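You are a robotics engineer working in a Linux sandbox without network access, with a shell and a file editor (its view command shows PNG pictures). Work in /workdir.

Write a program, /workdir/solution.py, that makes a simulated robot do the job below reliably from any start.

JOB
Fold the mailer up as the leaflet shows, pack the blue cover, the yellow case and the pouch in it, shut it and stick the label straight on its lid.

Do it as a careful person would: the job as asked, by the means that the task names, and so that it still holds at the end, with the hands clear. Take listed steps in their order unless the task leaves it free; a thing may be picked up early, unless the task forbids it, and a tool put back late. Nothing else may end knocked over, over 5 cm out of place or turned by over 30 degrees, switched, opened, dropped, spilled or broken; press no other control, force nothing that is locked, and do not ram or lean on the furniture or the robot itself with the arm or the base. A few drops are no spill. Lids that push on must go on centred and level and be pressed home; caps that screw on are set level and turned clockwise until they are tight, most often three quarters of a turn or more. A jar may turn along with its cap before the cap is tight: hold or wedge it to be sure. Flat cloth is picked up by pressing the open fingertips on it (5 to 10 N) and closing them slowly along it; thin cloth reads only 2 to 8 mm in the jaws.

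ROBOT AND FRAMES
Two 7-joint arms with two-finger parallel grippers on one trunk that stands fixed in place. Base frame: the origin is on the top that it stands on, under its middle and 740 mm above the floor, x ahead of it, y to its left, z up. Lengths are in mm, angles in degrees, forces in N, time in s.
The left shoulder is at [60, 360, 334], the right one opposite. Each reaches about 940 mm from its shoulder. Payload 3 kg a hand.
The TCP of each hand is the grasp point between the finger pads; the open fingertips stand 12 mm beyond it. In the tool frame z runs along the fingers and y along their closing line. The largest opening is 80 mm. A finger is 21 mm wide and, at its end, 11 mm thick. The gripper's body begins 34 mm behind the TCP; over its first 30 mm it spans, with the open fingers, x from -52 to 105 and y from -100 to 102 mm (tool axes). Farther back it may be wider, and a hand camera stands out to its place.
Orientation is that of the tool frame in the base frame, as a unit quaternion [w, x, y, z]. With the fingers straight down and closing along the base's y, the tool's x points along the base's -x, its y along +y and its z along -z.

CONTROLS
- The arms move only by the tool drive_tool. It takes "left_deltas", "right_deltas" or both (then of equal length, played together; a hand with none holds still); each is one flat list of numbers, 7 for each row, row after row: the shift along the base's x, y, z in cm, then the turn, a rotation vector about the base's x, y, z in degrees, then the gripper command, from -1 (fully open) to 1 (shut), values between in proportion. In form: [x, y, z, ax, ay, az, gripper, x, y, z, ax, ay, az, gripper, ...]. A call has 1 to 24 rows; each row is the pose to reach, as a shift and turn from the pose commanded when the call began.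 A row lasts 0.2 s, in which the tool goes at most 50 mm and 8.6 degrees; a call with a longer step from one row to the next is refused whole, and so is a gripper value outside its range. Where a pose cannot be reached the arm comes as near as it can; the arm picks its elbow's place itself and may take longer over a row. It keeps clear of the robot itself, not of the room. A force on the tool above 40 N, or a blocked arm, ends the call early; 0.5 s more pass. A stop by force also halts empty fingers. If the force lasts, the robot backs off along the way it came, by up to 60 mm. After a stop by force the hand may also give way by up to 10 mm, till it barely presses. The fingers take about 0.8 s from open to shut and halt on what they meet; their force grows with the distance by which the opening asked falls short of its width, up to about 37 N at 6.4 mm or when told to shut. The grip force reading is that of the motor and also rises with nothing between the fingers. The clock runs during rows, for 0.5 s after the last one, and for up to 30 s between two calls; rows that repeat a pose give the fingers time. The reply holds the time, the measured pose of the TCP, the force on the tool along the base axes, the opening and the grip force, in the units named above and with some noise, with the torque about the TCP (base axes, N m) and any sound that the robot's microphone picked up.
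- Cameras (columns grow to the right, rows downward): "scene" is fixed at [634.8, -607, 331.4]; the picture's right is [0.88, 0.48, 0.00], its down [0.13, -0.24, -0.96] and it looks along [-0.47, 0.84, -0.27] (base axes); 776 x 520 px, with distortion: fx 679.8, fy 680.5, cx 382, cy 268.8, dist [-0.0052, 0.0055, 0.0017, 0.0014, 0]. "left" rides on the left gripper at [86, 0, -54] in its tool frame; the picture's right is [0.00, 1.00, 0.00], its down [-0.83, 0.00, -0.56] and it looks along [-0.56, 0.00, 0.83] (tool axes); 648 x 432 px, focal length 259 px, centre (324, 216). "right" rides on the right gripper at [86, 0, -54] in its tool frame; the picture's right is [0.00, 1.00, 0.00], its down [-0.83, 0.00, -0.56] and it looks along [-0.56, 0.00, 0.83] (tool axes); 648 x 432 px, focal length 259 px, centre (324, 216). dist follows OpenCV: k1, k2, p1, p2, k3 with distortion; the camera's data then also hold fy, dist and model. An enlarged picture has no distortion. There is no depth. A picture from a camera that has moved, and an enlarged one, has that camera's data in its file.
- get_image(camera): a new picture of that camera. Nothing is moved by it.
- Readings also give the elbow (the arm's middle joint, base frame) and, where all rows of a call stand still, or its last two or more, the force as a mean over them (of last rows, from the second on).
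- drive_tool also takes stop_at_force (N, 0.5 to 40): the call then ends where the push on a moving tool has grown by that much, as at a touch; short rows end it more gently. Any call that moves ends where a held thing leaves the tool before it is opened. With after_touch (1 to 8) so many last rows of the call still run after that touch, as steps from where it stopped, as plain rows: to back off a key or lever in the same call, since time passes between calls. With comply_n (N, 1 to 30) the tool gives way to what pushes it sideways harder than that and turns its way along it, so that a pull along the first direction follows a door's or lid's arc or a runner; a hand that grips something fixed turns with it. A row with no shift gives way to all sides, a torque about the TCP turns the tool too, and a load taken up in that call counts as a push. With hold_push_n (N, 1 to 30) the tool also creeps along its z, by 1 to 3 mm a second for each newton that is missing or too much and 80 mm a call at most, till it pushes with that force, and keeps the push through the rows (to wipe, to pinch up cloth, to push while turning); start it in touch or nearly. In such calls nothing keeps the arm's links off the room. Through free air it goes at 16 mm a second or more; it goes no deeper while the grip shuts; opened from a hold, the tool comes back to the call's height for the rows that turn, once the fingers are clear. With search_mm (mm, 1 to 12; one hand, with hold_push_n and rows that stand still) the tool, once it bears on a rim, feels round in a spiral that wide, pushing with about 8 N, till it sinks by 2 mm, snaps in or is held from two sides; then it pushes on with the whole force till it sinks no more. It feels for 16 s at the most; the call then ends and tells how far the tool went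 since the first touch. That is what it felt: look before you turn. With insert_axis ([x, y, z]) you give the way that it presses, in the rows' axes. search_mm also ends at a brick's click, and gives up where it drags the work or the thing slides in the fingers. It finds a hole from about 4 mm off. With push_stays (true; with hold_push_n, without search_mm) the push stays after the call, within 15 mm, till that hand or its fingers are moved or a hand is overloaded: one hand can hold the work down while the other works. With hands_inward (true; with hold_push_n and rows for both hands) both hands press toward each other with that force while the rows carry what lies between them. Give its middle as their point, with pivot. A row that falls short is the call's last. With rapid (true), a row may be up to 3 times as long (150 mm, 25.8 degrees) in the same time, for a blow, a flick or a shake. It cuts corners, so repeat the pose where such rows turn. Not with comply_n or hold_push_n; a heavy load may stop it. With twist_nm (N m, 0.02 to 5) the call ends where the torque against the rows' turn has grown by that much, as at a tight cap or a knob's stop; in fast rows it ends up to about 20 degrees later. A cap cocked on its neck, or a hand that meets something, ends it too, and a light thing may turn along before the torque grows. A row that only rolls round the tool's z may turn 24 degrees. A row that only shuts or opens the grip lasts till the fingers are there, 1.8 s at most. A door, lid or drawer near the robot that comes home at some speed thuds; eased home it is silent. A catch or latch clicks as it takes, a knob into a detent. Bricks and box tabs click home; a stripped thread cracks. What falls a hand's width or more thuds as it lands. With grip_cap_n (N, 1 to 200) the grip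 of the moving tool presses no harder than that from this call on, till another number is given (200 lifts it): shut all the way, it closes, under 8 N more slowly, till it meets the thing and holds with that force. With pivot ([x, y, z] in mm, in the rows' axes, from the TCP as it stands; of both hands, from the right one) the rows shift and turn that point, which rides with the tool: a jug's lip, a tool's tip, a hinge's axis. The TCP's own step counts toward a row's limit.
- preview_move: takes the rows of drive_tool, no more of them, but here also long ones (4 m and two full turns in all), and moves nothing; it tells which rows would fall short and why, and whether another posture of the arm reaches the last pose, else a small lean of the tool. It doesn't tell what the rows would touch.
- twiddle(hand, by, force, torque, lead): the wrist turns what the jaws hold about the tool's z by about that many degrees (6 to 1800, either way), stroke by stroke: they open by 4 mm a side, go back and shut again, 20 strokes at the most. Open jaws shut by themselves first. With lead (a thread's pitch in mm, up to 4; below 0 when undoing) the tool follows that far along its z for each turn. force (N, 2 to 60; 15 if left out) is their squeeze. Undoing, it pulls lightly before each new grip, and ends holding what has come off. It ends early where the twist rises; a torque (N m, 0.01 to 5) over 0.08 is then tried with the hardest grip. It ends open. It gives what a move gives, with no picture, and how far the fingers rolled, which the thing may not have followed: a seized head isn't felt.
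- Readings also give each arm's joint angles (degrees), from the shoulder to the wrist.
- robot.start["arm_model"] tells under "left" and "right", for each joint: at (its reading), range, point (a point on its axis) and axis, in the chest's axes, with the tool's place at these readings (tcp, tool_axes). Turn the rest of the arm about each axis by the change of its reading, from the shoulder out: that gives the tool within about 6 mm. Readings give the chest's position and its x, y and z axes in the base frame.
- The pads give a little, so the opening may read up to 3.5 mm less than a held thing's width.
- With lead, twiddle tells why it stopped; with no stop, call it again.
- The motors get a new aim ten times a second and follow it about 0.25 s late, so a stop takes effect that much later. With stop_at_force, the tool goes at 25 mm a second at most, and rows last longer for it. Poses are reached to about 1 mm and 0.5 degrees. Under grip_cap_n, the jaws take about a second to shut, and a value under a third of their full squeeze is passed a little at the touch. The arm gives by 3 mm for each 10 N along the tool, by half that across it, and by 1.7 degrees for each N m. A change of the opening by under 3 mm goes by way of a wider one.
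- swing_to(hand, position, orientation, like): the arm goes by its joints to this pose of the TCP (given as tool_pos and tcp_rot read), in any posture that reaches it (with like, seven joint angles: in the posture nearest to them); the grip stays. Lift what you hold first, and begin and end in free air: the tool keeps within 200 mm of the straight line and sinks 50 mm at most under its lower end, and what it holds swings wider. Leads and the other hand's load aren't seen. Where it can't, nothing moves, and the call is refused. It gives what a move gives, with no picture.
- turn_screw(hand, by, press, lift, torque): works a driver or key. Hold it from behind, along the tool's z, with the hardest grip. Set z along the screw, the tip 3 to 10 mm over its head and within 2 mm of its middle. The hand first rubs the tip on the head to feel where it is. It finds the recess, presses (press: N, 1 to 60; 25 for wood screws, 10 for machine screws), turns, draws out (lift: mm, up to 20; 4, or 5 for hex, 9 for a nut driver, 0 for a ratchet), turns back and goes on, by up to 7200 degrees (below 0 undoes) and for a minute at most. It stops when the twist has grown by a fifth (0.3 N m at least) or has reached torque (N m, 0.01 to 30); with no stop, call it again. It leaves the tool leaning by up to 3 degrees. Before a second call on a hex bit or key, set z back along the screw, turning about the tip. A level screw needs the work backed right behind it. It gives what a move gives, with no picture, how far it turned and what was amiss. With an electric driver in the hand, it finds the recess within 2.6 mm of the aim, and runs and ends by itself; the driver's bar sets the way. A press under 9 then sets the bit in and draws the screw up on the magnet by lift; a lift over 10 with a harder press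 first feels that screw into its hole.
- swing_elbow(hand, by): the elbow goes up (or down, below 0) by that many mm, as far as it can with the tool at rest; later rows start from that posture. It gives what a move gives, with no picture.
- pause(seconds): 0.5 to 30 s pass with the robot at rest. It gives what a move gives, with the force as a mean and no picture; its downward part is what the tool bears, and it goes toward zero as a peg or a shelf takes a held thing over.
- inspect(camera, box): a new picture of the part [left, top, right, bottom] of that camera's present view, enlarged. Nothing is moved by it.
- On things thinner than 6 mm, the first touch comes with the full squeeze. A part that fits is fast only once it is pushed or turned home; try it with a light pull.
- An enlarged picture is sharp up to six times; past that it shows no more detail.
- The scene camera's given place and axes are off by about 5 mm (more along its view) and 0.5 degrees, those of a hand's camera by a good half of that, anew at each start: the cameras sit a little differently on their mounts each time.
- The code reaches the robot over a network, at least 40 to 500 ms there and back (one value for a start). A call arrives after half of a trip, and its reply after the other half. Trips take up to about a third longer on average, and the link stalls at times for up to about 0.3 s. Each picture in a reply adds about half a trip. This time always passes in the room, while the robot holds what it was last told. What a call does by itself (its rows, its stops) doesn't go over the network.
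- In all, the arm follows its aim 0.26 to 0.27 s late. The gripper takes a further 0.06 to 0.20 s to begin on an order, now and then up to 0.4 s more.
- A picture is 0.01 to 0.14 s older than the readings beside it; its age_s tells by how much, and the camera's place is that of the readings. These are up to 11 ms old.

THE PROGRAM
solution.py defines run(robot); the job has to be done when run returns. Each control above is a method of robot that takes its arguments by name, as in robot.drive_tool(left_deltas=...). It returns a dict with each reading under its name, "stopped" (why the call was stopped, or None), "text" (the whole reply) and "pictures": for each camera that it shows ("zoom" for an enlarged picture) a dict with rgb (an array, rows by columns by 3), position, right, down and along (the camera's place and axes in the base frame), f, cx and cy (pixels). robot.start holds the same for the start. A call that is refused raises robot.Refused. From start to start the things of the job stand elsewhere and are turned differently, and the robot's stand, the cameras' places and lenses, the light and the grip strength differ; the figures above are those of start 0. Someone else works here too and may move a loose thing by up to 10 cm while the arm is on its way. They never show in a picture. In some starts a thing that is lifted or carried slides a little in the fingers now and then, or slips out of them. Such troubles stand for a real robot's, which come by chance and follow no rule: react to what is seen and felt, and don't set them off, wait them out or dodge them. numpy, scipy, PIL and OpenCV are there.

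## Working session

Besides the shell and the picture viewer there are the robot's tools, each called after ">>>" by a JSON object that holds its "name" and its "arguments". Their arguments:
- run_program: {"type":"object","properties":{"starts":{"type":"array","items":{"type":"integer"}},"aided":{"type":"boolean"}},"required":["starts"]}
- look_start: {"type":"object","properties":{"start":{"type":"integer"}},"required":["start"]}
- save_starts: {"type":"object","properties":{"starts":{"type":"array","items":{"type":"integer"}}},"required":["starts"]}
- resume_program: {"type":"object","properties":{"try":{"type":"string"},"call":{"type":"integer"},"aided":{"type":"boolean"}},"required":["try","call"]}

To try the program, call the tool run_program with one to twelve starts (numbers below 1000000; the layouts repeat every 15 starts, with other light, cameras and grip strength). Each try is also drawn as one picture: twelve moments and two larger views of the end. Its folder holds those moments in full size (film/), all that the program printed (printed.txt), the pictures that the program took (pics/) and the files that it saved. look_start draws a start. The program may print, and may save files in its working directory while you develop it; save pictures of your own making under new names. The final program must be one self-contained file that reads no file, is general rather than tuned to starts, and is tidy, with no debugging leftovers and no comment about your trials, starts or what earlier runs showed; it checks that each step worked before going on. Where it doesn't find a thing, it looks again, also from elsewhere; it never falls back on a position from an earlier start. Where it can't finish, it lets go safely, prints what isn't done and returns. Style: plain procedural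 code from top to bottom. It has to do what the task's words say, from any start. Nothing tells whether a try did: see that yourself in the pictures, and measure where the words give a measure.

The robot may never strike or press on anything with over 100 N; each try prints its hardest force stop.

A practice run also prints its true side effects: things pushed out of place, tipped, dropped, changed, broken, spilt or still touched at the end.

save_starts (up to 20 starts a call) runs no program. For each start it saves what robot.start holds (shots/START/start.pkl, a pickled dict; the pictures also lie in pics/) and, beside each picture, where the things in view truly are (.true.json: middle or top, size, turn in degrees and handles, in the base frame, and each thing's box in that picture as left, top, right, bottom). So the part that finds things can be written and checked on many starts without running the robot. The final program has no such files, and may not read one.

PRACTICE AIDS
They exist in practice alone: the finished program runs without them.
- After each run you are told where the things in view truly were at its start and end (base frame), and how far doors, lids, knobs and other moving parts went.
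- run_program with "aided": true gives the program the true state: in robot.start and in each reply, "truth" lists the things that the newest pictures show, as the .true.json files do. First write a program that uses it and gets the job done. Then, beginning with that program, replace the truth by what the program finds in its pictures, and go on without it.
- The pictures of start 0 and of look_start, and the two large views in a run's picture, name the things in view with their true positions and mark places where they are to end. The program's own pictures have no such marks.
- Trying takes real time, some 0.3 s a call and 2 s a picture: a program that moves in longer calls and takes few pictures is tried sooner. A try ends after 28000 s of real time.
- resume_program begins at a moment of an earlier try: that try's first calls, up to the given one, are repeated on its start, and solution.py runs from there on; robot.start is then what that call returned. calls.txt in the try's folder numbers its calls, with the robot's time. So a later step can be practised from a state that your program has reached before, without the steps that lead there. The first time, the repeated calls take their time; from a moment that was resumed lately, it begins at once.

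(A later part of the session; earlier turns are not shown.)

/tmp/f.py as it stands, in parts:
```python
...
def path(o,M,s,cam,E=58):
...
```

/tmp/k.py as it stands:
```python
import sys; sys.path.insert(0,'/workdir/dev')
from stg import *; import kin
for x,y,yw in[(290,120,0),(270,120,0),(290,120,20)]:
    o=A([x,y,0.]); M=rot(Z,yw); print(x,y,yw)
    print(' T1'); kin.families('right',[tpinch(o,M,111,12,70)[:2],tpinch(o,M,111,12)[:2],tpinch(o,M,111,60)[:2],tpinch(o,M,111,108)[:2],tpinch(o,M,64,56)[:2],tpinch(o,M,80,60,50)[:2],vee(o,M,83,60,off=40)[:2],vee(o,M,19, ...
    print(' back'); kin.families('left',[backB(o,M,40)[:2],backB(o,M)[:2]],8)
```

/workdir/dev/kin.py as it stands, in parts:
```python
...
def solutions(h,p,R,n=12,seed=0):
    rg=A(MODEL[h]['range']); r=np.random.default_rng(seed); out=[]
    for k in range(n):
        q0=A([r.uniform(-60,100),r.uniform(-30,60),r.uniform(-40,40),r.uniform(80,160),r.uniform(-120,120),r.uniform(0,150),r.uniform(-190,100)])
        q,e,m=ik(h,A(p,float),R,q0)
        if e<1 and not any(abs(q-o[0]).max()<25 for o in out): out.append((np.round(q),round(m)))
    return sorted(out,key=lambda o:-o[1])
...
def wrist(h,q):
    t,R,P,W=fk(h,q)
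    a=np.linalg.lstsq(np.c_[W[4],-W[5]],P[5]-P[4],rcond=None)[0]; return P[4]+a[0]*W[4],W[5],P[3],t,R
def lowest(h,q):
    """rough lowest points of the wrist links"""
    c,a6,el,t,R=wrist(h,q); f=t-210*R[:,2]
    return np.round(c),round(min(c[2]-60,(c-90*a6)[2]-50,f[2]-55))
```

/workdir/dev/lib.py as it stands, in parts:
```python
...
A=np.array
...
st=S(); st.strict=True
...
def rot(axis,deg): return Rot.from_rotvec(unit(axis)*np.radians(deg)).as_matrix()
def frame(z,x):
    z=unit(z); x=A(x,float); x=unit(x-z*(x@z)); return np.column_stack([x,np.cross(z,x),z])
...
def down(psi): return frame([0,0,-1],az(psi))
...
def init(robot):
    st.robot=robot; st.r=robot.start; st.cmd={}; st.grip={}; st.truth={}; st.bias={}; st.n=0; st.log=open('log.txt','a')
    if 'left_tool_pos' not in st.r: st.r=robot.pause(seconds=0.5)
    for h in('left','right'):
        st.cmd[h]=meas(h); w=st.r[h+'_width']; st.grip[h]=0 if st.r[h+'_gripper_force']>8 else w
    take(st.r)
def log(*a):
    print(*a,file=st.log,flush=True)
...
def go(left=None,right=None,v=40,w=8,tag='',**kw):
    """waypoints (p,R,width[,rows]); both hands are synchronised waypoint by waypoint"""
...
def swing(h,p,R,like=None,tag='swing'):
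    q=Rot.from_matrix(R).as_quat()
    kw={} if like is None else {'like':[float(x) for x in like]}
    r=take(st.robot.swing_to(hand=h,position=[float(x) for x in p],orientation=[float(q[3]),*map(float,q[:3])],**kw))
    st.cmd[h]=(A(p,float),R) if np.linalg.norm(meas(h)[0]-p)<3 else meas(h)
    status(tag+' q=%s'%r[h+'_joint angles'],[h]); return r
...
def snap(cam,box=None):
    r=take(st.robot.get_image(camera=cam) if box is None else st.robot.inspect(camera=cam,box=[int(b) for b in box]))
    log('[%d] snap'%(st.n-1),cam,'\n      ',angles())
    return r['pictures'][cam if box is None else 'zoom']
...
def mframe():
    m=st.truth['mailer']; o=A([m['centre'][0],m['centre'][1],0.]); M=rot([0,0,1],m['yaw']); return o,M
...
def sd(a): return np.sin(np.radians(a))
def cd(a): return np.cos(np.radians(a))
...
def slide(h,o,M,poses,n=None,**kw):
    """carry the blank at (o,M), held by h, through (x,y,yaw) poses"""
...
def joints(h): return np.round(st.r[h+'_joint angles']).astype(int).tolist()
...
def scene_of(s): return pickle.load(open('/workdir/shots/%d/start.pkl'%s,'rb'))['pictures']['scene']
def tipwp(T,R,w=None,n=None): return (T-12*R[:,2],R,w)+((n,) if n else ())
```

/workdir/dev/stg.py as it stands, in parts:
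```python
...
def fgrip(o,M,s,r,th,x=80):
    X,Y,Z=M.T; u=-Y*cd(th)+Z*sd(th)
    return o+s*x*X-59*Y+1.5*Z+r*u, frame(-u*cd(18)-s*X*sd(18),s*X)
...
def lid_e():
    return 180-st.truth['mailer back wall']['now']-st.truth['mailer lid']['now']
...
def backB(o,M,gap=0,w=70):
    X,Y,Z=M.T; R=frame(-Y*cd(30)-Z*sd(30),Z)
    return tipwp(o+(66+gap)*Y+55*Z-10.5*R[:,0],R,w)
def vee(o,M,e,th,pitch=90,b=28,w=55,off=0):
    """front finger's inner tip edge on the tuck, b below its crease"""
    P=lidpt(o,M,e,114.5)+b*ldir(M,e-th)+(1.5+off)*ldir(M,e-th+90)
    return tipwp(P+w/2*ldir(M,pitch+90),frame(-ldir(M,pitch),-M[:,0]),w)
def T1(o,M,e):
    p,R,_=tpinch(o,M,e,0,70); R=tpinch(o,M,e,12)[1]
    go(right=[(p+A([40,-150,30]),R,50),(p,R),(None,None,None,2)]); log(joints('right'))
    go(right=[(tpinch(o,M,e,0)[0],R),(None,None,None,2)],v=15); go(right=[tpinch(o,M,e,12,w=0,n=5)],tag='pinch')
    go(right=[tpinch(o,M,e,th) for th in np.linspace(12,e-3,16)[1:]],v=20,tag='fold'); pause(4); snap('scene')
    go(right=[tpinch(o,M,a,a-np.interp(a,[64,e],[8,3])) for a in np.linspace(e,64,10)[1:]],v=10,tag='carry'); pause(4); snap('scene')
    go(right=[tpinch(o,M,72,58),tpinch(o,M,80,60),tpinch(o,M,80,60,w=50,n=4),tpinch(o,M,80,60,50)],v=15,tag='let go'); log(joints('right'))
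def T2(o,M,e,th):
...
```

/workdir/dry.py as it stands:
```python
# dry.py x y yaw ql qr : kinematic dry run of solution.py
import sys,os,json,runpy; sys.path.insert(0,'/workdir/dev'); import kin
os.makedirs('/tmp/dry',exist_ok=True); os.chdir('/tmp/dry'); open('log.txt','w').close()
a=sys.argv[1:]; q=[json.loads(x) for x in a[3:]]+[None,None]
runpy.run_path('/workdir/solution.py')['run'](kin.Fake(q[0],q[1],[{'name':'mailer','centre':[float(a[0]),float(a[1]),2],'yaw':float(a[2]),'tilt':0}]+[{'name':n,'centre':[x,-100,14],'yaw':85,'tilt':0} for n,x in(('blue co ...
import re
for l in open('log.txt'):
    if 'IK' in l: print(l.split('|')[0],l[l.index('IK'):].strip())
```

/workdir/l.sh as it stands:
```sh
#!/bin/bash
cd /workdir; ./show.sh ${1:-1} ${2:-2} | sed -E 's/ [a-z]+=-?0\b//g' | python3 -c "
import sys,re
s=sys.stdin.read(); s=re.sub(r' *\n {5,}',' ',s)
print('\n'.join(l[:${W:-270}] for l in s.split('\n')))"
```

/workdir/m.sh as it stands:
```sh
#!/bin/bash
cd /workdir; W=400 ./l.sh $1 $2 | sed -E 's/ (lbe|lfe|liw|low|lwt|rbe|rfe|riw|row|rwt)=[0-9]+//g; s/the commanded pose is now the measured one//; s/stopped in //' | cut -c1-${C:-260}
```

```bash
cd /workdir; sed -i 's/for x,y,yw in.*/for x,y,yw in[(305,110,0),(295,115,-15),(280,115,-25)]:/' /tmp/k.py; python3 /tmp/k.py; grep -v '^ ' runs/050_start11/log.txt | sed -n '1,400p' | grep -E 'slide|F grip|^\[-?[0-9]+, ' | cut -c1-200 | tail; cat runs/050_start11/solution.py
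```

```text
305 110 0
 T1
    [63, 24, 7, 91, -6, 74, 71] -> [42, 18, 18, 143, 7, 9, 52] margin 21
 back
    [15, 16, -16, 165, 90, 64, 0] -> [18, 16, -9, 164, 99, 63, 0] margin 9
    [-37, 19, 33, 165, 84, 50, 0] -> [-33, 20, 38, 164, 93, 48, -1] margin 9
    [111, -64, -144, 143, -152, -24, -158] -> [113, -68, -141, 145, -148, -18, -160] margin 9
    [-65, 61, 31, 145, -140, -26, -171] -> [-65, 66, 35, 147, -137, -19, -172] margin 7
295 115 -15
 T1
 back
    [20, 20, -20, 156, 75, 68, 4] -> [23, 19, -15, 158, 82, 65, 4] margin 16
    [-34, 22, 30, 157, 64, 52, 9] -> [-30, 22, 34, 158, 72, 49, 7] margin 16
280 115 -25
 T1
 back
    [23, 22, -20, 152, 68, 70, 5] -> [26, 20, -16, 154, 73, 67, 5] margin 20
    [-32, 23, 30, 154, 54, 53, 13] -> [-28, 23, 33, 156, 61, 51, 12] margin 18
[47, 22, -10, 146, 111, 86, -13]
[13 t365] slide | L [396.6, 177.3, 48.9] F[-0.4, 0.1, 2.4] w2.5 | R [479.8, -400.0, 249.2] F[0.3, 1.1, 0.1] w40.6  
import sys; sys.path.insert(0,'/workdir/dev')
from stg import *
def run(robot):
    init(robot); st.scene=scene_of(11); st.grip['right']=30; st.grip['left']=0
    snap('scene'); o,M=mframe()
    wing('right',o,M,-1,[27,31,9,136,100,60,10],ph=lid_e()-90); snap('scene')
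    go1('right',[(st.cmd['right'][0]+100*Z,None)]); swing('right',A([480,-400,250]),down(200),like=[0,20,0,120,0,60,0])
    o,M=slide('left',o,M,[(300,150,55)])
    let_go('left',[420,150,200])
    snap('scene')
    o,M=mframe()
    for n,z in(('blue cover',3),('yellow case',19),('pouch',35)): pack(n,o,M,z)
    go(left=[(o-110*M[:,1]+170*Z,None),(A([420,420,220]),None)])
    snap('scene')
```

```bash
cd /workdir; cat > solution.py <<'E'
import sys; sys.path.insert(0,'/workdir/dev')
from stg import *
def run(robot):
    init(robot); st.scene=scene_of(11); st.grip['right']=40; st.grip['left']=47
    snap('scene'); o,M=mframe(); X,Y,Z=M.T
    go(left=[(o-150*Y+100*X+220*Z,fgrip(o,M,1,130,85,40)[1],30),fgrip(o,M,1,130,85,60),fgrip(o,M,1,80,85,45),(None,None,None,2)]); go(left=[fgrip(o,M,1,50,85,35),(None,None,None,2)],v=12); go(left=[(None,None,0,3)])
    o,M=slide('left',o,M,[(305,155,20),(305,135,0),(305,110,-5)]); log(joints('left'))
    p,R=st.cmd['left']; go(left=[(p,R,20,3),(p-60*R[:,2],R),(A([520,100,200]),R),(A([520,400,250]),down(120))]); snap('scene'); o,M=mframe()
    swing('left',A([430,430,150]),backB(o,M)[1],like=[15,16,-16,165,90,64,0])
    snap('scene')
E
python3 dry.py 300 154 56 "[0,0,0,150,0,60,0]" | tail
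```

```text
[2 t0]   IKl: err0 margin21 q[17, 8, 13, 153, 33, 29, -124]
[3 t0]   IKl: err0 margin21 q[16, 14, 16, 153, 37, 24, -127]
[4 t0]   IKl: err0 margin21 q[15, 14, 16, 153, 36, 24, -126]
[5 t0] slide  IKl: err0 margin22 q[9, 24, 34, 140, -10, 38, -132]
[6 t0]   IKl: err0 margin34 q[-33, -7, 34, 139, 8, 51, -87]
[7 t0]   IKl: err0 margin33 q[-36, -10, 31, 141, 7, 47, -70]
[9 t0] swing q=[5.0, -6.0, -32.0, 165.0, 106.0, 49.0, 22.0]  IK: err0 margin9
```

>>> {"name": "resume_program", "arguments": {"try": "050_start11", "call": 172, "aided": true}}

```text
start 11: the program ran to its end; ended at 442 s after 10 calls; force stops 0; side effects: none; picture: runs/052_start11/film.png
truly, at the start (base frame, mm): mailer middle [254.0, 264.0, 2.0], turned 91.0 degrees; blue cover middle [135.0, -120.0, 14.0], turned 88.0 degrees; mailer inside top [250.0, 263.0, 3.0], turned 91.0 degrees; yellow case middle [212.0, -122.0, 14.0], turned 88.0 degrees; pouch middle [285.0, -124.0, 14.0], turned 88.0 degrees; label middle [233.0, 601.0, 75.0], turned 101.0 degrees; mailer right front ear middle [341.0, 397.0, 2.0], turned to -0.0 degrees (shut 90.0, open 0.0); mailer right inner wall middle [250.0, 473.0, 2.0], turned to 0.0 degrees (shut 90.0, open 0.0); mailer right wall top middle [251.0, 438.0, 2.0], turned to 0.0 degrees (shut 90.0, open 0.0); mailer right outer wall middle [251.0, 403.0, 2.0], turned to -0.0 degrees (shut 90.0, open 0.0); mailer front wall middle [345.0, 265.0, 2.0], turned to -0.0 degrees (shut 90.0, open 0.0); label feeder middle [196.0, 594.0, 38.0], turned 101.0 degrees; mailer left front ear middle [346.0, 134.0, 2.0], turned to -0.0 degrees (shut 90.0, open 0.0); mailer right back ear middle [162.0, 393.0, 2.0], turned to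 0.0 degrees (shut 90.0, open 0.0)
truly, at the end (base frame, mm): mailer middle [305.0, 113.0, 2.0], turned -5.0 degrees; blue cover middle [305.0, 111.0, 11.0], turned -5.0 degrees; yellow case middle [306.0, 109.0, 27.0], turned -5.0 degrees; pouch middle [306.0, 111.0, 43.0], turned -5.0 degrees; label middle [233.0, 601.0, 75.0], turned 101.0 degrees; mailer tuck flap middle [315.0, 229.0, 197.0], turned to 0.4 degrees (shut 90.0, open 0.0); mailer lid middle [313.0, 198.0, 118.0], turned to -15.5 degrees (shut 90.0, open 0.0); mailer right lid wing middle [408.0, 168.0, 127.0], turned to 88.8 degrees (shut 90.0, open 0.0); mailer back wall middle [311.0, 174.0, 33.0], turned to 84.2 degrees (shut 90.0, open 0.0); label feeder middle [196.0, 594.0, 38.0], turned 101.0 degrees; mailer right back ear middle [413.0, 139.0, 34.0], turned to 89.5 degrees (shut 90.0, open 0.0); mailer left lid wing middle [214.0, 186.0, 127.0], turned to 89.7 degrees (shut 90.0, open 0.0); mailer right wall top middle [410.0, 103.0, 65.0], turned to 89.4 degrees (shut 90.0, open 0.0); mailer right outer wall middle [413.0, 103.0, 33.0], turned to 89.5 degrees (shut 90.0, open 0.0); mailer left back ear middle [203.0, 158.0, 34.0], turned to 89.5 degrees (shut 90.0, open 0.0); mailer right front ear middle [406.0, 67.0, 34.0], turned to 89.5 degrees (shut 90.0, open 0.0)
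truly, parts that move: mailer right front ear turns from 90 (shut) to 0 (open) degrees: -0 at the start, -0 to 89.5 on the way, 89.5 at the end; mailer right inner wall turns from 90 (shut) to 0 (open) degrees: 0 at the start, 0 to 90 on the way, 90 at the end; mailer right wall top turns from 90 (shut) to 0 (open) degrees: 0 at the start, 0 to 89.4 on the way, 89.4 at the end; mailer right outer wall turns from 90 (shut) to 0 (open) degrees: -0 at the start, -0 to 89.5 on the way, 89.5 at the end; mailer front wall turns from 90 (shut) to 0 (open) degrees: -0 at the start, -0 to 84.2 on the way, 84.2 at the end; mailer left front ear turns from 90 (shut) to 0 (open) degrees: -0 at the start, -0 to 89.5 on the way, 89.5 at the end; mailer right back ear turns from 90 (shut) to 0 (open) degrees: 0 at the start, 0 to 89.5 on the way, 89.5 at the end; mailer right lid wing turns from 90 (shut) to 0 (open) degrees: 88.8 at the start, 88.8 to 88.8 on the way, 88.8 at the end
```

```bash
cd /workdir; C=230 ./m.sh 0.6 3; cat runs/052_start11/calls.txt | tail -3
```

```text
runs/052_start11
[1] snap scene M[300, 153, 2] y56 t0 bw=84 fw=84 l=-16 rlw=89
[2 t424]  | L [380.4, 157.1, 84.9] F[-0.2, 0.0, -0.2] w29.4 | R [480.1, -399.4, 249.4] F[-0.2, -0.1, -0.0] w40.3 M[300, 153, 2] y56 t0 bw=84 fw=84 l=-16 rlw=89
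[3 t426]  | L [372.6, 146.3, 52.9] F[0.1, 0.1, -0.3] w29.4 | R [480.1, -399.4, 249.5] F[0.2, -0.3, 0.3] w40.3 M[300, 153, 2] y56 t0 bw=84 fw=84
[4 t427]  | L [372.4, 147.3, 52.8] F[1.0, -0.4, 3.1] w2.5 | R [480.1, -399.4, 249.5] F[0.0, -0.1, -0.1] w40.3 M[299, 154, 2] y56 t0 bw=84 fw=84
[5 t431] slide | L [334.8, 45.4, 52.6] F[-0.9, 0.6, 4.2] w2.5 | R [480.1, -399.4, 249.5] F[-0.6, 0.2, -0.3] w40.3 M[305, 113, 2] y-5 t0 bw=84 fw=84
[13, 22, 31, 140, -8, 38, -134]
[6 t438]  | L [519.7, 343.5, 240.7] F[-0.2, 0.2, -0.5] w19.5 | R [480.1, -399.2, 249.5] F[0.0, -0.2, -0.6] w40.3 M[305, 113, 2] y-5 t0 bw=84 llw=90 l=-16 rlw=89
[7 t439]  | L [518.7, 400.1, 250.4] F[-0.1, 0.3, -0.8] w19.5 | R [480.1, -399.3, 249.5] F[-0.3, 0.0, 0.0] w40.3 M[305, 113, 2] y-5 t0 bw=84 llw=90 l=-16 rlw=89
[8] snap scene M[305, 113, 2] y-5 t0 bw=84 llw=90 l=-16 rlw=89
[9 t442] swing q=[14.9, 19.7, -46.6, 137.1, 54.1, 88.4, 16.2] | L [429.9, 429.9, 149.7] F[0.0, 0.0, 0.0] w19.5 M[305, 113, 2] y-5 t0 bw=84 llw=90 l=-16 rlw=89
[10] snap scene M[305, 113, 2] y-5 t0 bw=84 llw=90 l=-16 rlw=89

180 438.9 s get_image
181 441.7 s swing_to
182 441.7 s get_image
```

View /tmp/a.png

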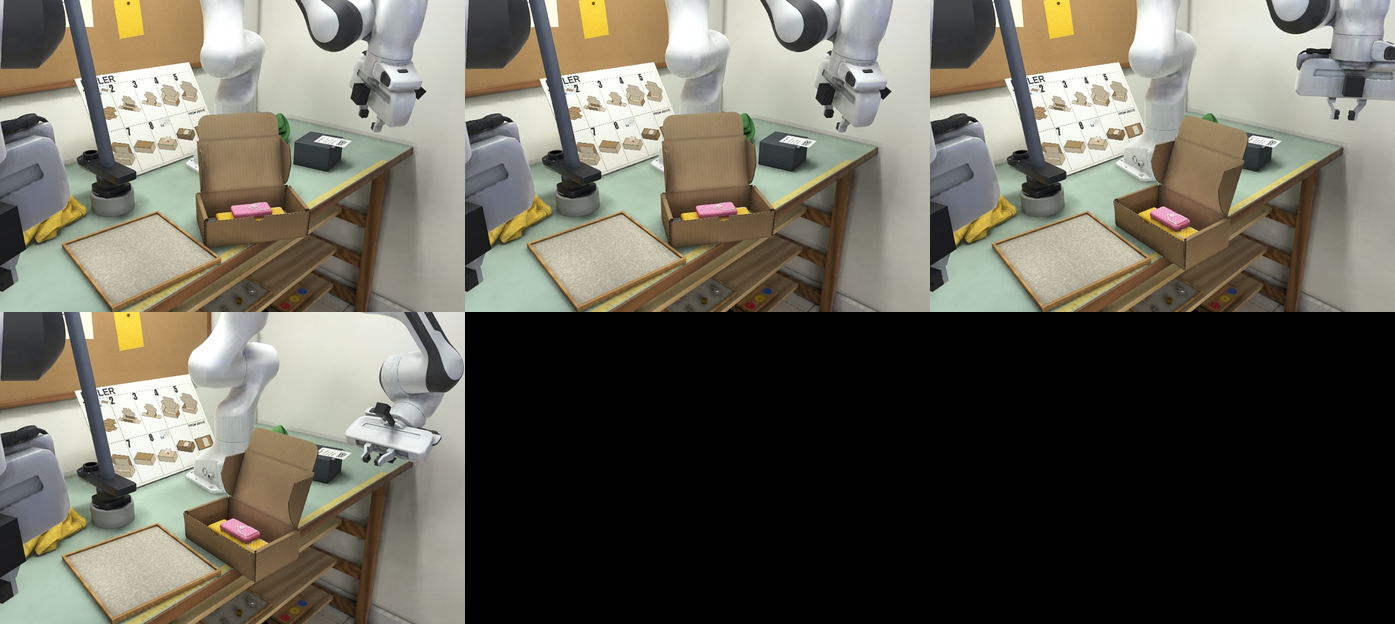

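```bash
cd /workdir; cat >> dev/stg.py <<'E'
def backB(o,M,gap=0,w=80,p=24):
    X,Y,Z=M.T; R=frame(-Y*cd(p)-Z*sd(p),Z)
    return tipwp(o+33*X+(66.5+gap)*Y+55*Z-10.5*R[:,0],R,w)
E
cat > solution.py <<'E'
import sys; sys.path.insert(0,'/workdir/dev')
from stg import *
def run(robot):
    init(robot); st.scene=scene_of(11); st.grip['right']=40; st.grip['left']=20
    snap('scene'); o,M=mframe(); X,Y,Z=M.T
    go(left=[(A([480,480,150]),None,80)])
    go(right=[(A([480,-100,330]),down(180))])
    T1(o,M,lid_e()); snap('scene'); o,M=mframe()
    e=lid_e(); th=st.truth['mailer tuck flap']['now']
    go(right=[(st.cmd['right'][0]+80*Z,None),vee(o-15*X,M,e,th,off=60)])
    go(left=[backB(o,M,50),backB(o,M,10),(None,None,None,2)]); go(left=[backB(o,M,-1),(None,None,None,2)],v=5,tag='backer'); log(joints('left')); snap('scene')
    o,M=mframe(); T2(o-15*X,M,e,th)
E

```

```text
(no output)
```

>>> {"name": "resume_program", "arguments": {"try": "052_start11", "call": 182, "aided": true}}

```text
start 11: the program crashed; ended at 449 s after 5 calls; force stops 0; side effects: none; picture: runs/053_start11/film.png
truly, at the start (base frame, mm): mailer middle [254.0, 264.0, 2.0], turned 91.0 degrees; blue cover middle [135.0, -120.0, 14.0], turned 88.0 degrees; mailer inside top [250.0, 263.0, 3.0], turned 91.0 degrees; yellow case middle [212.0, -122.0, 14.0], turned 88.0 degrees; pouch middle [285.0, -124.0, 14.0], turned 88.0 degrees; label middle [233.0, 601.0, 75.0], turned 101.0 degrees; mailer right front ear middle [341.0, 397.0, 2.0], turned to -0.0 degrees (shut 90.0, open 0.0); mailer right inner wall middle [250.0, 473.0, 2.0], turned to 0.0 degrees (shut 90.0, open 0.0); mailer right wall top middle [251.0, 438.0, 2.0], turned to 0.0 degrees (shut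 90.0, open 0.0); mailer right outer wall middle [251.0, 403.0, 2.0], turned to -0.0 degrees (shut 90.0, open 0.0); mailer front wall middle [345.0, 265.0, 2.0], turned to -0.0 degrees (shut 90.0, open 0.0); label feeder middle [196.0, 594.0, 38.0], turned 101.0 degrees; mailer left front ear middle [346.0, 134.0, 2.0], turned to -0.0 degrees (shut 90.0, open 0.0); mailer right back ear middle [162.0, 393.0, 2.0], turned to 0.0 degrees (shut 90.0, open 0.0)
truly, at the end (base frame, mm): mailer middle [305.0, 113.0, 2.0], turned -5.0 degrees; blue cover middle [305.0, 111.0, 11.0], turned -5.0 degrees; mailer inside top [305.0, 116.0, 3.0], turned -5.0 degrees; yellow case middle [306.0, 109.0, 27.0], turned -5.0 degrees; pouch middle [306.0, 111.0, 43.0], turned -5.0 degrees; label middle [233.0, 601.0, 75.0], turned 101.0 degrees; mailer tuck flap middle [315.0, 229.0, 197.0], turned to 0.4 degrees (shut 90.0, open 0.0); mailer lid middle [313.0, 198.0, 118.0], turned to -15.5 degrees (shut 90.0, open 0.0); mailer right lid wing middle [408.0, 168.0, 127.0], turned to 88.8 degrees (shut 90.0, open 0.0); mailer left lid wing middle [214.0, 186.0, 127.0], turned to 89.7 degrees (shut 90.0, open 0.0); mailer right wall top middle [410.0, 103.0, 65.0], turned to 89.4 degrees (shut 90.0, open 0.0); mailer back wall middle [311.0, 174.0, 33.0], turned to 84.2 degrees (shut 90.0, open 0.0); mailer right back ear middle [413.0, 139.0, 34.0], turned to 89.5 degrees (shut 90.0, open 0.0); mailer left wall top middle [200.0, 122.0, 65.0], turned to 80.3 degrees (shut 90.0, open 0.0); mailer right inner wall middle [406.0, 103.0, 34.0], turned to 90.0 degrees (shut 90.0, open 0.0); mailer right outer wall middle [413.0, 103.0, 33.0], turned to 89.5 degrees (shut 90.0, open 0.0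)
truly, parts that move: mailer right front ear turns from 90 (shut) to 0 (open) degrees: -0 at the start, -0 to 89.5 on the way, 89.5 at the end; mailer right inner wall turns from 90 (shut) to 0 (open) degrees: 0 at the start, 0 to 90 on the way, 90 at the end; mailer right wall top turns from 90 (shut) to 0 (open) degrees: 0 at the start, 0 to 89.4 on the way, 89.4 at the end; mailer right outer wall turns from 90 (shut) to 0 (open) degrees: -0 at the start, -0 to 89.5 on the way, 89.5 at the end; mailer front wall turns from 90 (shut) to 0 (open) degrees: -0 at the start, -0 to 84.2 on the way, 84.2 at the end; mailer left front ear turns from 90 (shut) to 0 (open) degrees: -0 at the start, -0 to 89.5 on the way, 89.5 at the end; mailer right back ear turns from 90 (shut) to 0 (open) degrees: 0 at the start, 0 to 89.5 on the way, 89.5 at the end; mailer right lid wing turns from 90 (shut) to 0 (open) degrees: 88.8 at the start, 88.8 to 88.8 on the way, 88.8 at the end
stopped:
```

```bash
cd /workdir; C=400 ./m.sh 0.6 3
```

```text
runs/053_start11
[1] snap scene M[305, 113, 2] y-5 t0 bw=84 llw=90 l=-16 rlw=89
[2 t443]  | L [480.3, 482.0, 149.3] F[1.5, 0.0, -0.6] w79.5 | R [480.1, -399.3, 249.4] F[-0.5, 0.3, 0.3] w40.3 M[305, 113, 2] y-5 t0 bw=84 llw=90 l=-16 rlw=89
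[3 t446]  | L [480.2, 481.8, 149.3] F[-0.5, -0.1, 0.4] w79.5 | R [483.2, -103.7, 330.8] F[0.3, -0.3, 0.0] w40.3 M[305, 113, 2] y-5 t0 bw=84 fw=84 llw=90 l=-16 rlw=89
   REACH right [ 20.9 -69.2  12. ] ['right hand out of reach, approached as far as the arm can: row 10 (row 10: the arm would meet the other arm; short by 35.0 mm and 0.0 degrees)']
[4 t449]  | L [480.0, 482.2, 149.3] F[0.6, -0.2, 0.5] w79.5 | R [338.9, 192.6, 291.5] F[0.4, -0.1, 1.2] w50.3 right hand out of reach, approached as far as the arm can:row 10 (row 10: the arm would meet the other arm; short by 35.0 mm and 0.0 degrees) M[305, 113, 2] y-5 t0 bw=84 llw=90 l=-16 rlw=89
[5] snap scene M[305, 113, 2] y-5 t0 bw=84 llw=90 l=-16 rlw=89
stopped: 
```

View /tmp/a.png

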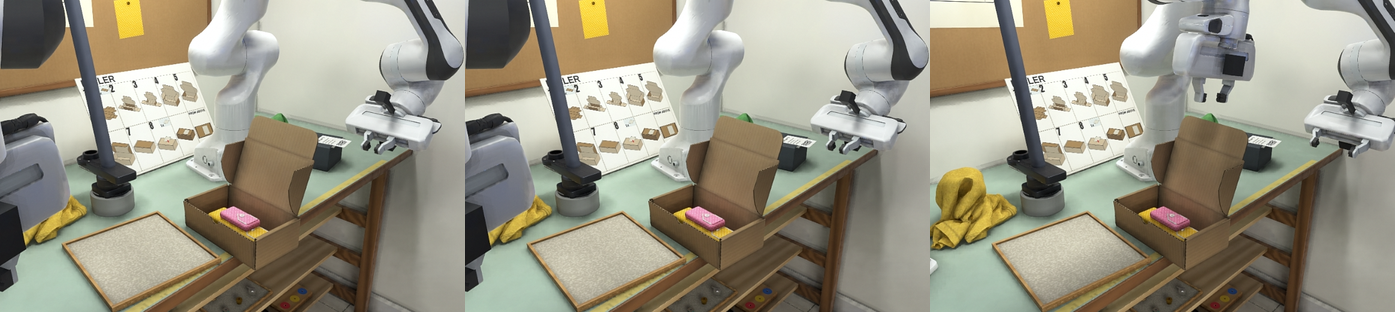

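```bash
cd /workdir; cat > /tmp/k.py <<'E'
import sys; sys.path.insert(0,'/workdir/dev')
from stg import *; import kin
o=A([305,113,0.]); M=rot(Z,-5)
for q,m in kin.solutions('left',*backB(o,M)[:2],16): print(q,m,kin.wrist('left',q)[2].round(),kin.lowest('left',q))
q=[14.9, 19.7, -46.6, 137.1, 54.1, 88.4, 16.2]; print(kin.wrist('left',q)[2].round())
E
python3 /tmp/k.py
cat > solution.py <<'E'
import sys; sys.path.insert(0,'/workdir/dev')
from stg import *
def run(robot):
    init(robot); st.scene=scene_of(11); st.grip['right']=40; st.grip['left']=20
    snap('scene'); o,M=mframe(); X,Y,Z=M.T
    go(left=[(None,None,80,1)]); swing('left',A([450,560,250]),down(120),like=[20,0,5,140,0,50,0])
    go(right=[(A([480,-100,330]),down(180))])
    T1(o,M,lid_e()); snap('scene'); o,M=mframe()
    e=lid_e(); th=st.truth['mailer tuck flap']['now']
    go(right=[(st.cmd['right'][0]+80*Z-30*Y,None)])
    swing('left',*backB(o+100*X+50*Z,M,100)[:2],like=[-37,19,33,165,84,50,0])
    go(left=[backB(o,M,50),backB(o,M,10),(None,None,None,2)]); go(left=[backB(o,M,-1),(None,None,None,2)],v=5,tag='backer'); log(joints('left')); snap('scene')
    o,M=mframe(); go(right=[vee(o-15*X,M,e,th,off=60)]); T2(o-15*X,M,e,th)
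E
```

```text
[ 18.  23. -14. 155.  89.  71.   2.] 19 [254. 318. 594.] (array([356., 345., 216.]), 82)
[-36.  28.  36. 156.  79.  51.   4.] 18 [256. 443. 582.] (array([350., 342., 214.]), 79)
[ 110.  -51. -120.  159.   53.   25.   19.] 15 [220. 591. 501.] (array([330., 351., 210.]), 80)
[ -53.   67.   33.  134. -138.  -33. -167.] 0 [287. 587. 394.] (array([383., 412.,  55.]), -13)
[230. 377. 612.]
```

>>> {"name": "resume_program", "arguments": {"try": "052_start11", "call": 182, "aided": true}}

```text
start 11: the program ran to its end; ended at 516 s after 44 calls; force stops 0; side effects: none; picture: runs/054_start11/film.png
truly, at the start (base frame, mm): mailer middle [254.0, 264.0, 2.0], turned 91.0 degrees; blue cover middle [135.0, -120.0, 14.0], turned 88.0 degrees; mailer inside top [250.0, 263.0, 3.0], turned 91.0 degrees; yellow case middle [212.0, -122.0, 14.0], turned 88.0 degrees; pouch middle [285.0, -124.0, 14.0], turned 88.0 degrees; label middle [233.0, 601.0, 75.0], turned 101.0 degrees; mailer right front ear middle [341.0, 397.0, 2.0], turned to -0.0 degrees (shut 90.0, open 0.0); mailer right inner wall middle [250.0, 473.0, 2.0], turned to 0.0 degrees (shut 90.0, open 0.0); mailer right wall top middle [251.0, 438.0, 2.0], turned to 0.0 degrees (shut 90.0, open 0.0); mailer right outer wall middle [251.0, 403.0, 2.0], turned to -0.0 degrees (shut 90.0, open 0.0); mailer front wall middle [345.0, 265.0, 2.0], turned to -0.0 degrees (shut 90.0, open 0.0); label feeder middle [196.0, 594.0, 38.0], turned 101.0 degrees; mailer left front ear middle [346.0, 134.0, 2.0], turned to -0.0 degrees (shut 90.0, open 0.0); mailer right back ear middle [162.0, 393.0, 2.0], turned to 0.0 degrees (shut 90.0, open 0.0)
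truly, at the end (base frame, mm): mailer middle [304.0, 103.0, 2.0], turned -4.0 degrees; mailer back wall middle [308.0, 164.0, 33.0], turned to 86.9 degrees (shut 90.0, open 0.0); mailer lid middle [304.0, 108.0, 62.0], turned to 95.4 degrees (shut 90.0, open 0.0); mailer tuck flap middle [300.0, 49.0, 32.0], turned to 83.5 degrees (shut 90.0, open 0.0); mailer right lid wing middle [401.0, 101.0, 39.0], turned to 89.0 degrees (shut 90.0, open 0.0); mailer front wall middle [299.0, 41.0, 33.0], turned to 84.1 degrees (shut 90.0, open 0.0); mailer right inner wall middle [405.0, 96.0, 34.0], turned to 90.0 degrees (shut 90.0, open 0.0); mailer right wall top middle [409.0, 95.0, 65.0], turned to 89.3 degrees (shut 90.0, open 0.0); mailer right outer wall middle [412.0, 95.0, 33.0], turned to 89.5 degrees (shut 90.0, open 0.0); mailer left wall top middle [199.0, 111.0, 65.0], turned to 80.2 degrees (shut 90.0, open 0.0); mailer left lid wing middle [207.0, 116.0, 39.0], turned to 89.6 degrees (shut 90.0, open 0.0); mailer left front ear middle [196.0, 75.0, 34.0], turned to 89.5 degrees (shut 90.0, open 0.0); mailer left inner wall middle [203.0, 111.0, 35.0], turned to 99.0 degrees (shut 90.0, open 0.0); mailer left outer wall middle [195.0, 111.0, 33.0], turned to 89.6 degrees (shut 90.0, open 0.0); mailer right front ear middle [406.0, 60.0, 34.0], turned to 89.5 degrees (shut 90.0, open 0.0); mailer left back ear middle [201.0, 145.0, 33.0], turned to 89.5 degrees (shut 90.0, open 0.0)
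truly, parts that move: mailer right front ear turns from 90 (shut) to 0 (open) degrees: -0 at the start, -0 to 89.5 on the way, 89.5 at the end; mailer right inner wall turns from 90 (shut) to 0 (open) degrees: 0 at the start, 0 to 90 on the way, 90 at the end; mailer right wall top turns from 90 (shut) to 0 (open) degrees: 0 at the start, 0 to 89.4 on the way, 89.3 at the end; mailer right outer wall turns from 90 (shut) to 0 (open) degrees: -0 at the start, -0 to 89.5 on the way, 89.5 at the end; mailer front wall turns from 90 (shut) to 0 (open) degrees: -0 at the start, -0 to 84.2 on the way, 84.1 at the end; mailer left front ear turns from 90 (shut) to 0 (open) degrees: -0 at the start, -0 to 89.5 on the way, 89.5 at the end; mailer right back ear turns from 90 (shut) to 0 (open) degrees: 0 at the start, 0 to 0 on the way, 0 at the end; mailer tuck flap turns from 90 (shut) to 0 (open) degrees: 0.4 at the start, 0.4 to 105 on the way, 83.5 at the end
```

```bash
cd /workdir; C=230 ./m.sh 0.45 4 | sed -E 's/ (llw|rlw)=[0-9]+//g; s/\| L \[4[45][0-9.]+, 5[56][^|]*//'
```

```text
runs/054_start11
[1] snap scene M[305, 113, 2] y-5 t0 bw=84 l=-16
[2 t443]  | L [430.1, 429.9, 149.6] F[0.4, 0.0, -0.2] w79.5 | R [480.1, -399.4, 249.5] F[-0.2, 0.1, 0.1] w40.3 M[305, 113, 2] y-5 t0 bw=84 l=-16
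[3 t446] swing q=[28.4, -20.7, -55.4, 144.5, -22.6, 50.0, -70.1] 
[4 t449]  | R [483.4, -102.7, 331.2] F[0.6, -0.5, 0.8] w40.3 M[305, 113, 2] y-5 t0 bw=84 fw=84 l=-16
[5 t452]  | R [317.1, 263.4, 278.7] F[0.2, 0.5, 0.2] w50.3 M[305, 113, 2] y-5 t0 bw=84 l=-16
[41, 36, 37, 80, -23, 81, 85]
[6 t455]  | R [316.8, 236.2, 215.6] F[-0.0, 0.0, -0.2] w50.3 M[305, 113, 2] y-5 t0 bw=84 l=-16
[7 t457] pinch | R [313.6, 227.2, 217.5] F[1.0, -0.5, 1.7] w2.1 M[305, 115, 2] y-5 t0 bw=84 l=-14 tft=9
[8 t462] fold | R [309.1, 174.2, 175.5] F[-0.8, 0.7, 6.4] w2.1 M[305, 121, 2] y-5 t0 bw=84 fw=84 l=-12 tft=105
[9 t466] pause | R [309.1, 174.2, 175.5] F[0.3, 0.6, 6.3] w2.1 M[306, 121, 2] y-5 t0 bw=84 fw=84 l=-12 tft=105
[10] snap scene M[306, 121, 2] y-5 t0 bw=84 fw=84 l=-12 tft=105
[11 t470] carry | R [301.6, 82.5, 175.4] F[-1.4, 0.0, 5.6] w2.1 M[304, 111, 2] y-5 t0 bw=86 fw=84 l=27 tft=60
[12 t475] pause | R [301.7, 82.8, 175.5] F[-0.1, -1.1, 6.5] w2.1 M[304, 111, 2] y-5 t0 bw=86 fw=84 l=27 tft=60
[13] snap scene M[304, 111, 2] y-5 t0 bw=86 fw=84 l=27 tft=60
[14 t478] let go | R [300.2, 69.1, 208.8] F[-0.4, -0.2, -1.3] w50.1 M[305, 111, 2] y-4 t0 bw=86 fw=84 l=11 tft=60
[35, -2, 19, 153, 138, 46, -69]
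[15] snap scene M[305, 111, 2] y-4 t0 bw=86 fw=84 l=11 tft=60
[16 t480]  | R [298.4, 37.5, 289.3] F[0.6, -1.0, -0.5] w50.1 M[305, 111, 2] y-4 t0 fw=84 l=11 tft=60
[17 t483] swing q=[-29.4, 21.2, 17.3, 142.5, 63.9, 66.7, 19.9] | L [450.7, 281.4, 100.4] F[0.0, 0.3, -0.1] w79.5 M[305, 111, 2] y-4 t0 bw=86 fw=84 l=11 tft=60
[18 t485]  | L [345.4, 202.0, 48.9] F[0.2, -0.9, -0.2] w79.5 | R [298.5, 37.3, 289.0] F[-0.1, -0.0, -0.2] w50.1 M[305, 111, 2] y-4 t0 bw=86 fw=84 l=11 tft=60
[19 t486] backer | L [343.3, 188.5, 50.3] F[0.3, -0.2, 0.0] w79.5 | R [298.5, 37.4, 289.0] F[-0.1, -0.4, -0.1] w50.1 M[305, 111, 2] y-4 t0 bw=86 fw=84 l=11 tft=60
[-25, 25, 27, 156, 84, 55, 3]
[20] snap scene M[305, 111, 2] y-4 t0 bw=86 fw=84 l=11 tft=60
[21 t489]  | L [343.3, 188.8, 50.3] F[1.0, -1.0, -0.2] w79.5 | R [295.4, 188.9, 258.7] F[0.9, 0.1, -0.5] w55.1 M[305, 111, 2] y-4 t0 bw=86 fw=84 l=11 tft=60
[22 t490] above | L [343.3, 188.5, 50.3] F[-0.0, 0.2, 0.2] w79.5 | R [293.9, 169.2, 209.4] F[-0.1, -0.0, -0.5] w55.1 M[305, 111, 2] y-4 t0 bw=86 fw=84 l=11 tft=60
[36, 16, 31, 119, -12, 48, 78]
[23 t492] [68. 76. 90.] | L [343.3, 188.6, 50.3] F[-0.6, 0.5, -0.1] w79.5 | R [291.0, 134.3, 181.3] F[-0.8, -0.8, 1.9] w55.1 M[304, 111, 2] y-4 t0 bw=86 fw=84 l=25 tft=75
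[24] snap scene M[304, 111, 2] y-4 t0 bw=86 fw=84 l=25 tft=75
[25 t494] [55. 92. 90.] | L [343.3, 188.6, 50.3] F[0.2, 0.4, -1.4] w79.5 | R [289.9, 115.3, 155.7] F[-0.3, -0.6, 3.2] w55.2 M[304, 111, 2] y-4 t0 bw=86 fw=84 l=38 tft=92
[26] snap scene M[304, 111, 2] y-4 t0 bw=86 fw=84 l=38 tft=92
[27 t496] [ 42. 100.  90.] | L [343.3, 188.7, 50.3] F[-0.7, 0.2, 0.4] w79.5 | R [288.8, 103.5, 131.4] F[1.4, -0.7, 3.6] w55.5 M[304, 112, 2] y-4 t0 bw=86 fw=84 l=44 tft=103
[28] snap scene M[304, 112, 2] y-4 t0 bw=86 fw=84 l=44 tft=103
[29 t497] [ 30. 102.  88.] | L [343.3, 188.9, 50.3] F[0.7, 0.3, -0.1] w79.5 | R [287.9, 95.5, 110.0] F[0.4, -3.7, 6.2] w55.8 M[304, 112, 2] y-4 t0 bw=86 fw=84 l=62 tft=103
[30] snap scene M[304, 112, 2] y-4 t0 bw=86 fw=84 l=62 tft=103
[31 t499] [ 24. 101.  83.] | L [343.2, 189.1, 50.4] F[-0.2, 2.6, -1.1] w79.5 | R [287.4, 91.6, 100.7] F[-0.6, -3.6, 5.0] w55.8 M[304, 113, 2] y-4 t0 bw=86 fw=84 l=68 tft=102
[32] snap scene M[304, 113, 2] y-4 t0 bw=86 fw=84 l=68 tft=102
[33 t500] [19. 99. 77.] | L [343.1, 188.8, 50.4] F[0.3, 0.8, 0.7] w79.5 | R [287.4, 87.4, 93.0] F[-0.2, -2.0, 3.1] w56.0 M[304, 113, 2] y-4 t0 bw=87 fw=84 l=73 tft=101
[34] snap scene M[304, 113, 2] y-4 t0 bw=87 fw=84 l=73 tft=101
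[35 t502] turn | L [343.1, 188.4, 50.0] F[-0.8, -0.2, 0.7] w79.5 | R [286.9, 73.2, 97.4] F[0.0, 1.8, 4.1] w80.0 M[304, 104, 2] y-4 t0 bw=87 fw=84 l=73 tft=94
[36] snap scene M[304, 104, 2] y-4 t0 bw=87 fw=84 l=73 tft=94
[37 t504] down | L [343.1, 188.5, 50.0] F[-0.2, 0.3, 1.3] w79.5 | R [287.1, 70.6, 85.6] F[-0.5, 1.7, 4.1] w79.9 M[304, 104, 2] y-4 t0 bw=87 fw=84 l=85 tft=91
[38] snap scene M[304, 104, 2] y-4 t0 bw=87 fw=84 l=85 tft=91
[39 t506] home | L [343.1, 188.5, 50.0] F[0.6, -0.5, 1.1] w79.5 | R [287.0, 69.7, 75.6] F[0.8, -0.9, 3.8] w79.7 M[304, 103, 2] y-4 t0 bw=87 fw=84 l=95 tft=84
[40 t510] pause | L [343.1, 188.5, 50.0] F[-0.1, -0.0, -0.0] w79.5 | R [287.0, 69.8, 75.5] F[-0.0, -1.2, 4.4] w79.7 M[304, 103, 2] y-4 t0 bw=87 fw=84 l=95 tft=84
[41] snap scene M[304, 103, 2] y-4 t0 bw=87 fw=84 l=95 tft=84
[42 t512] up | L [343.1, 188.5, 50.0] F[0.6, 0.2, 0.1] w79.5 | R [286.3, 70.1, 134.1] F[1.3, -1.1, -0.5] w79.7 M[304, 103, 2] y-4 t0 bw=87 fw=84 l=95 tft=84
[43 t516] pause | L [343.1, 188.5, 50.0] F[0.2, 0.0, -0.1] w79.5 | R [286.2, 70.3, 134.0] F[-0.0, -0.1, 0.1] w79.7 M[304, 103, 2] y-4 t0 bw=87 fw=84 l=95 tft=84
[44] snap scene M[304, 103, 2] y-4 t0 bw=87 fw=84 l=95 tft=84
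```

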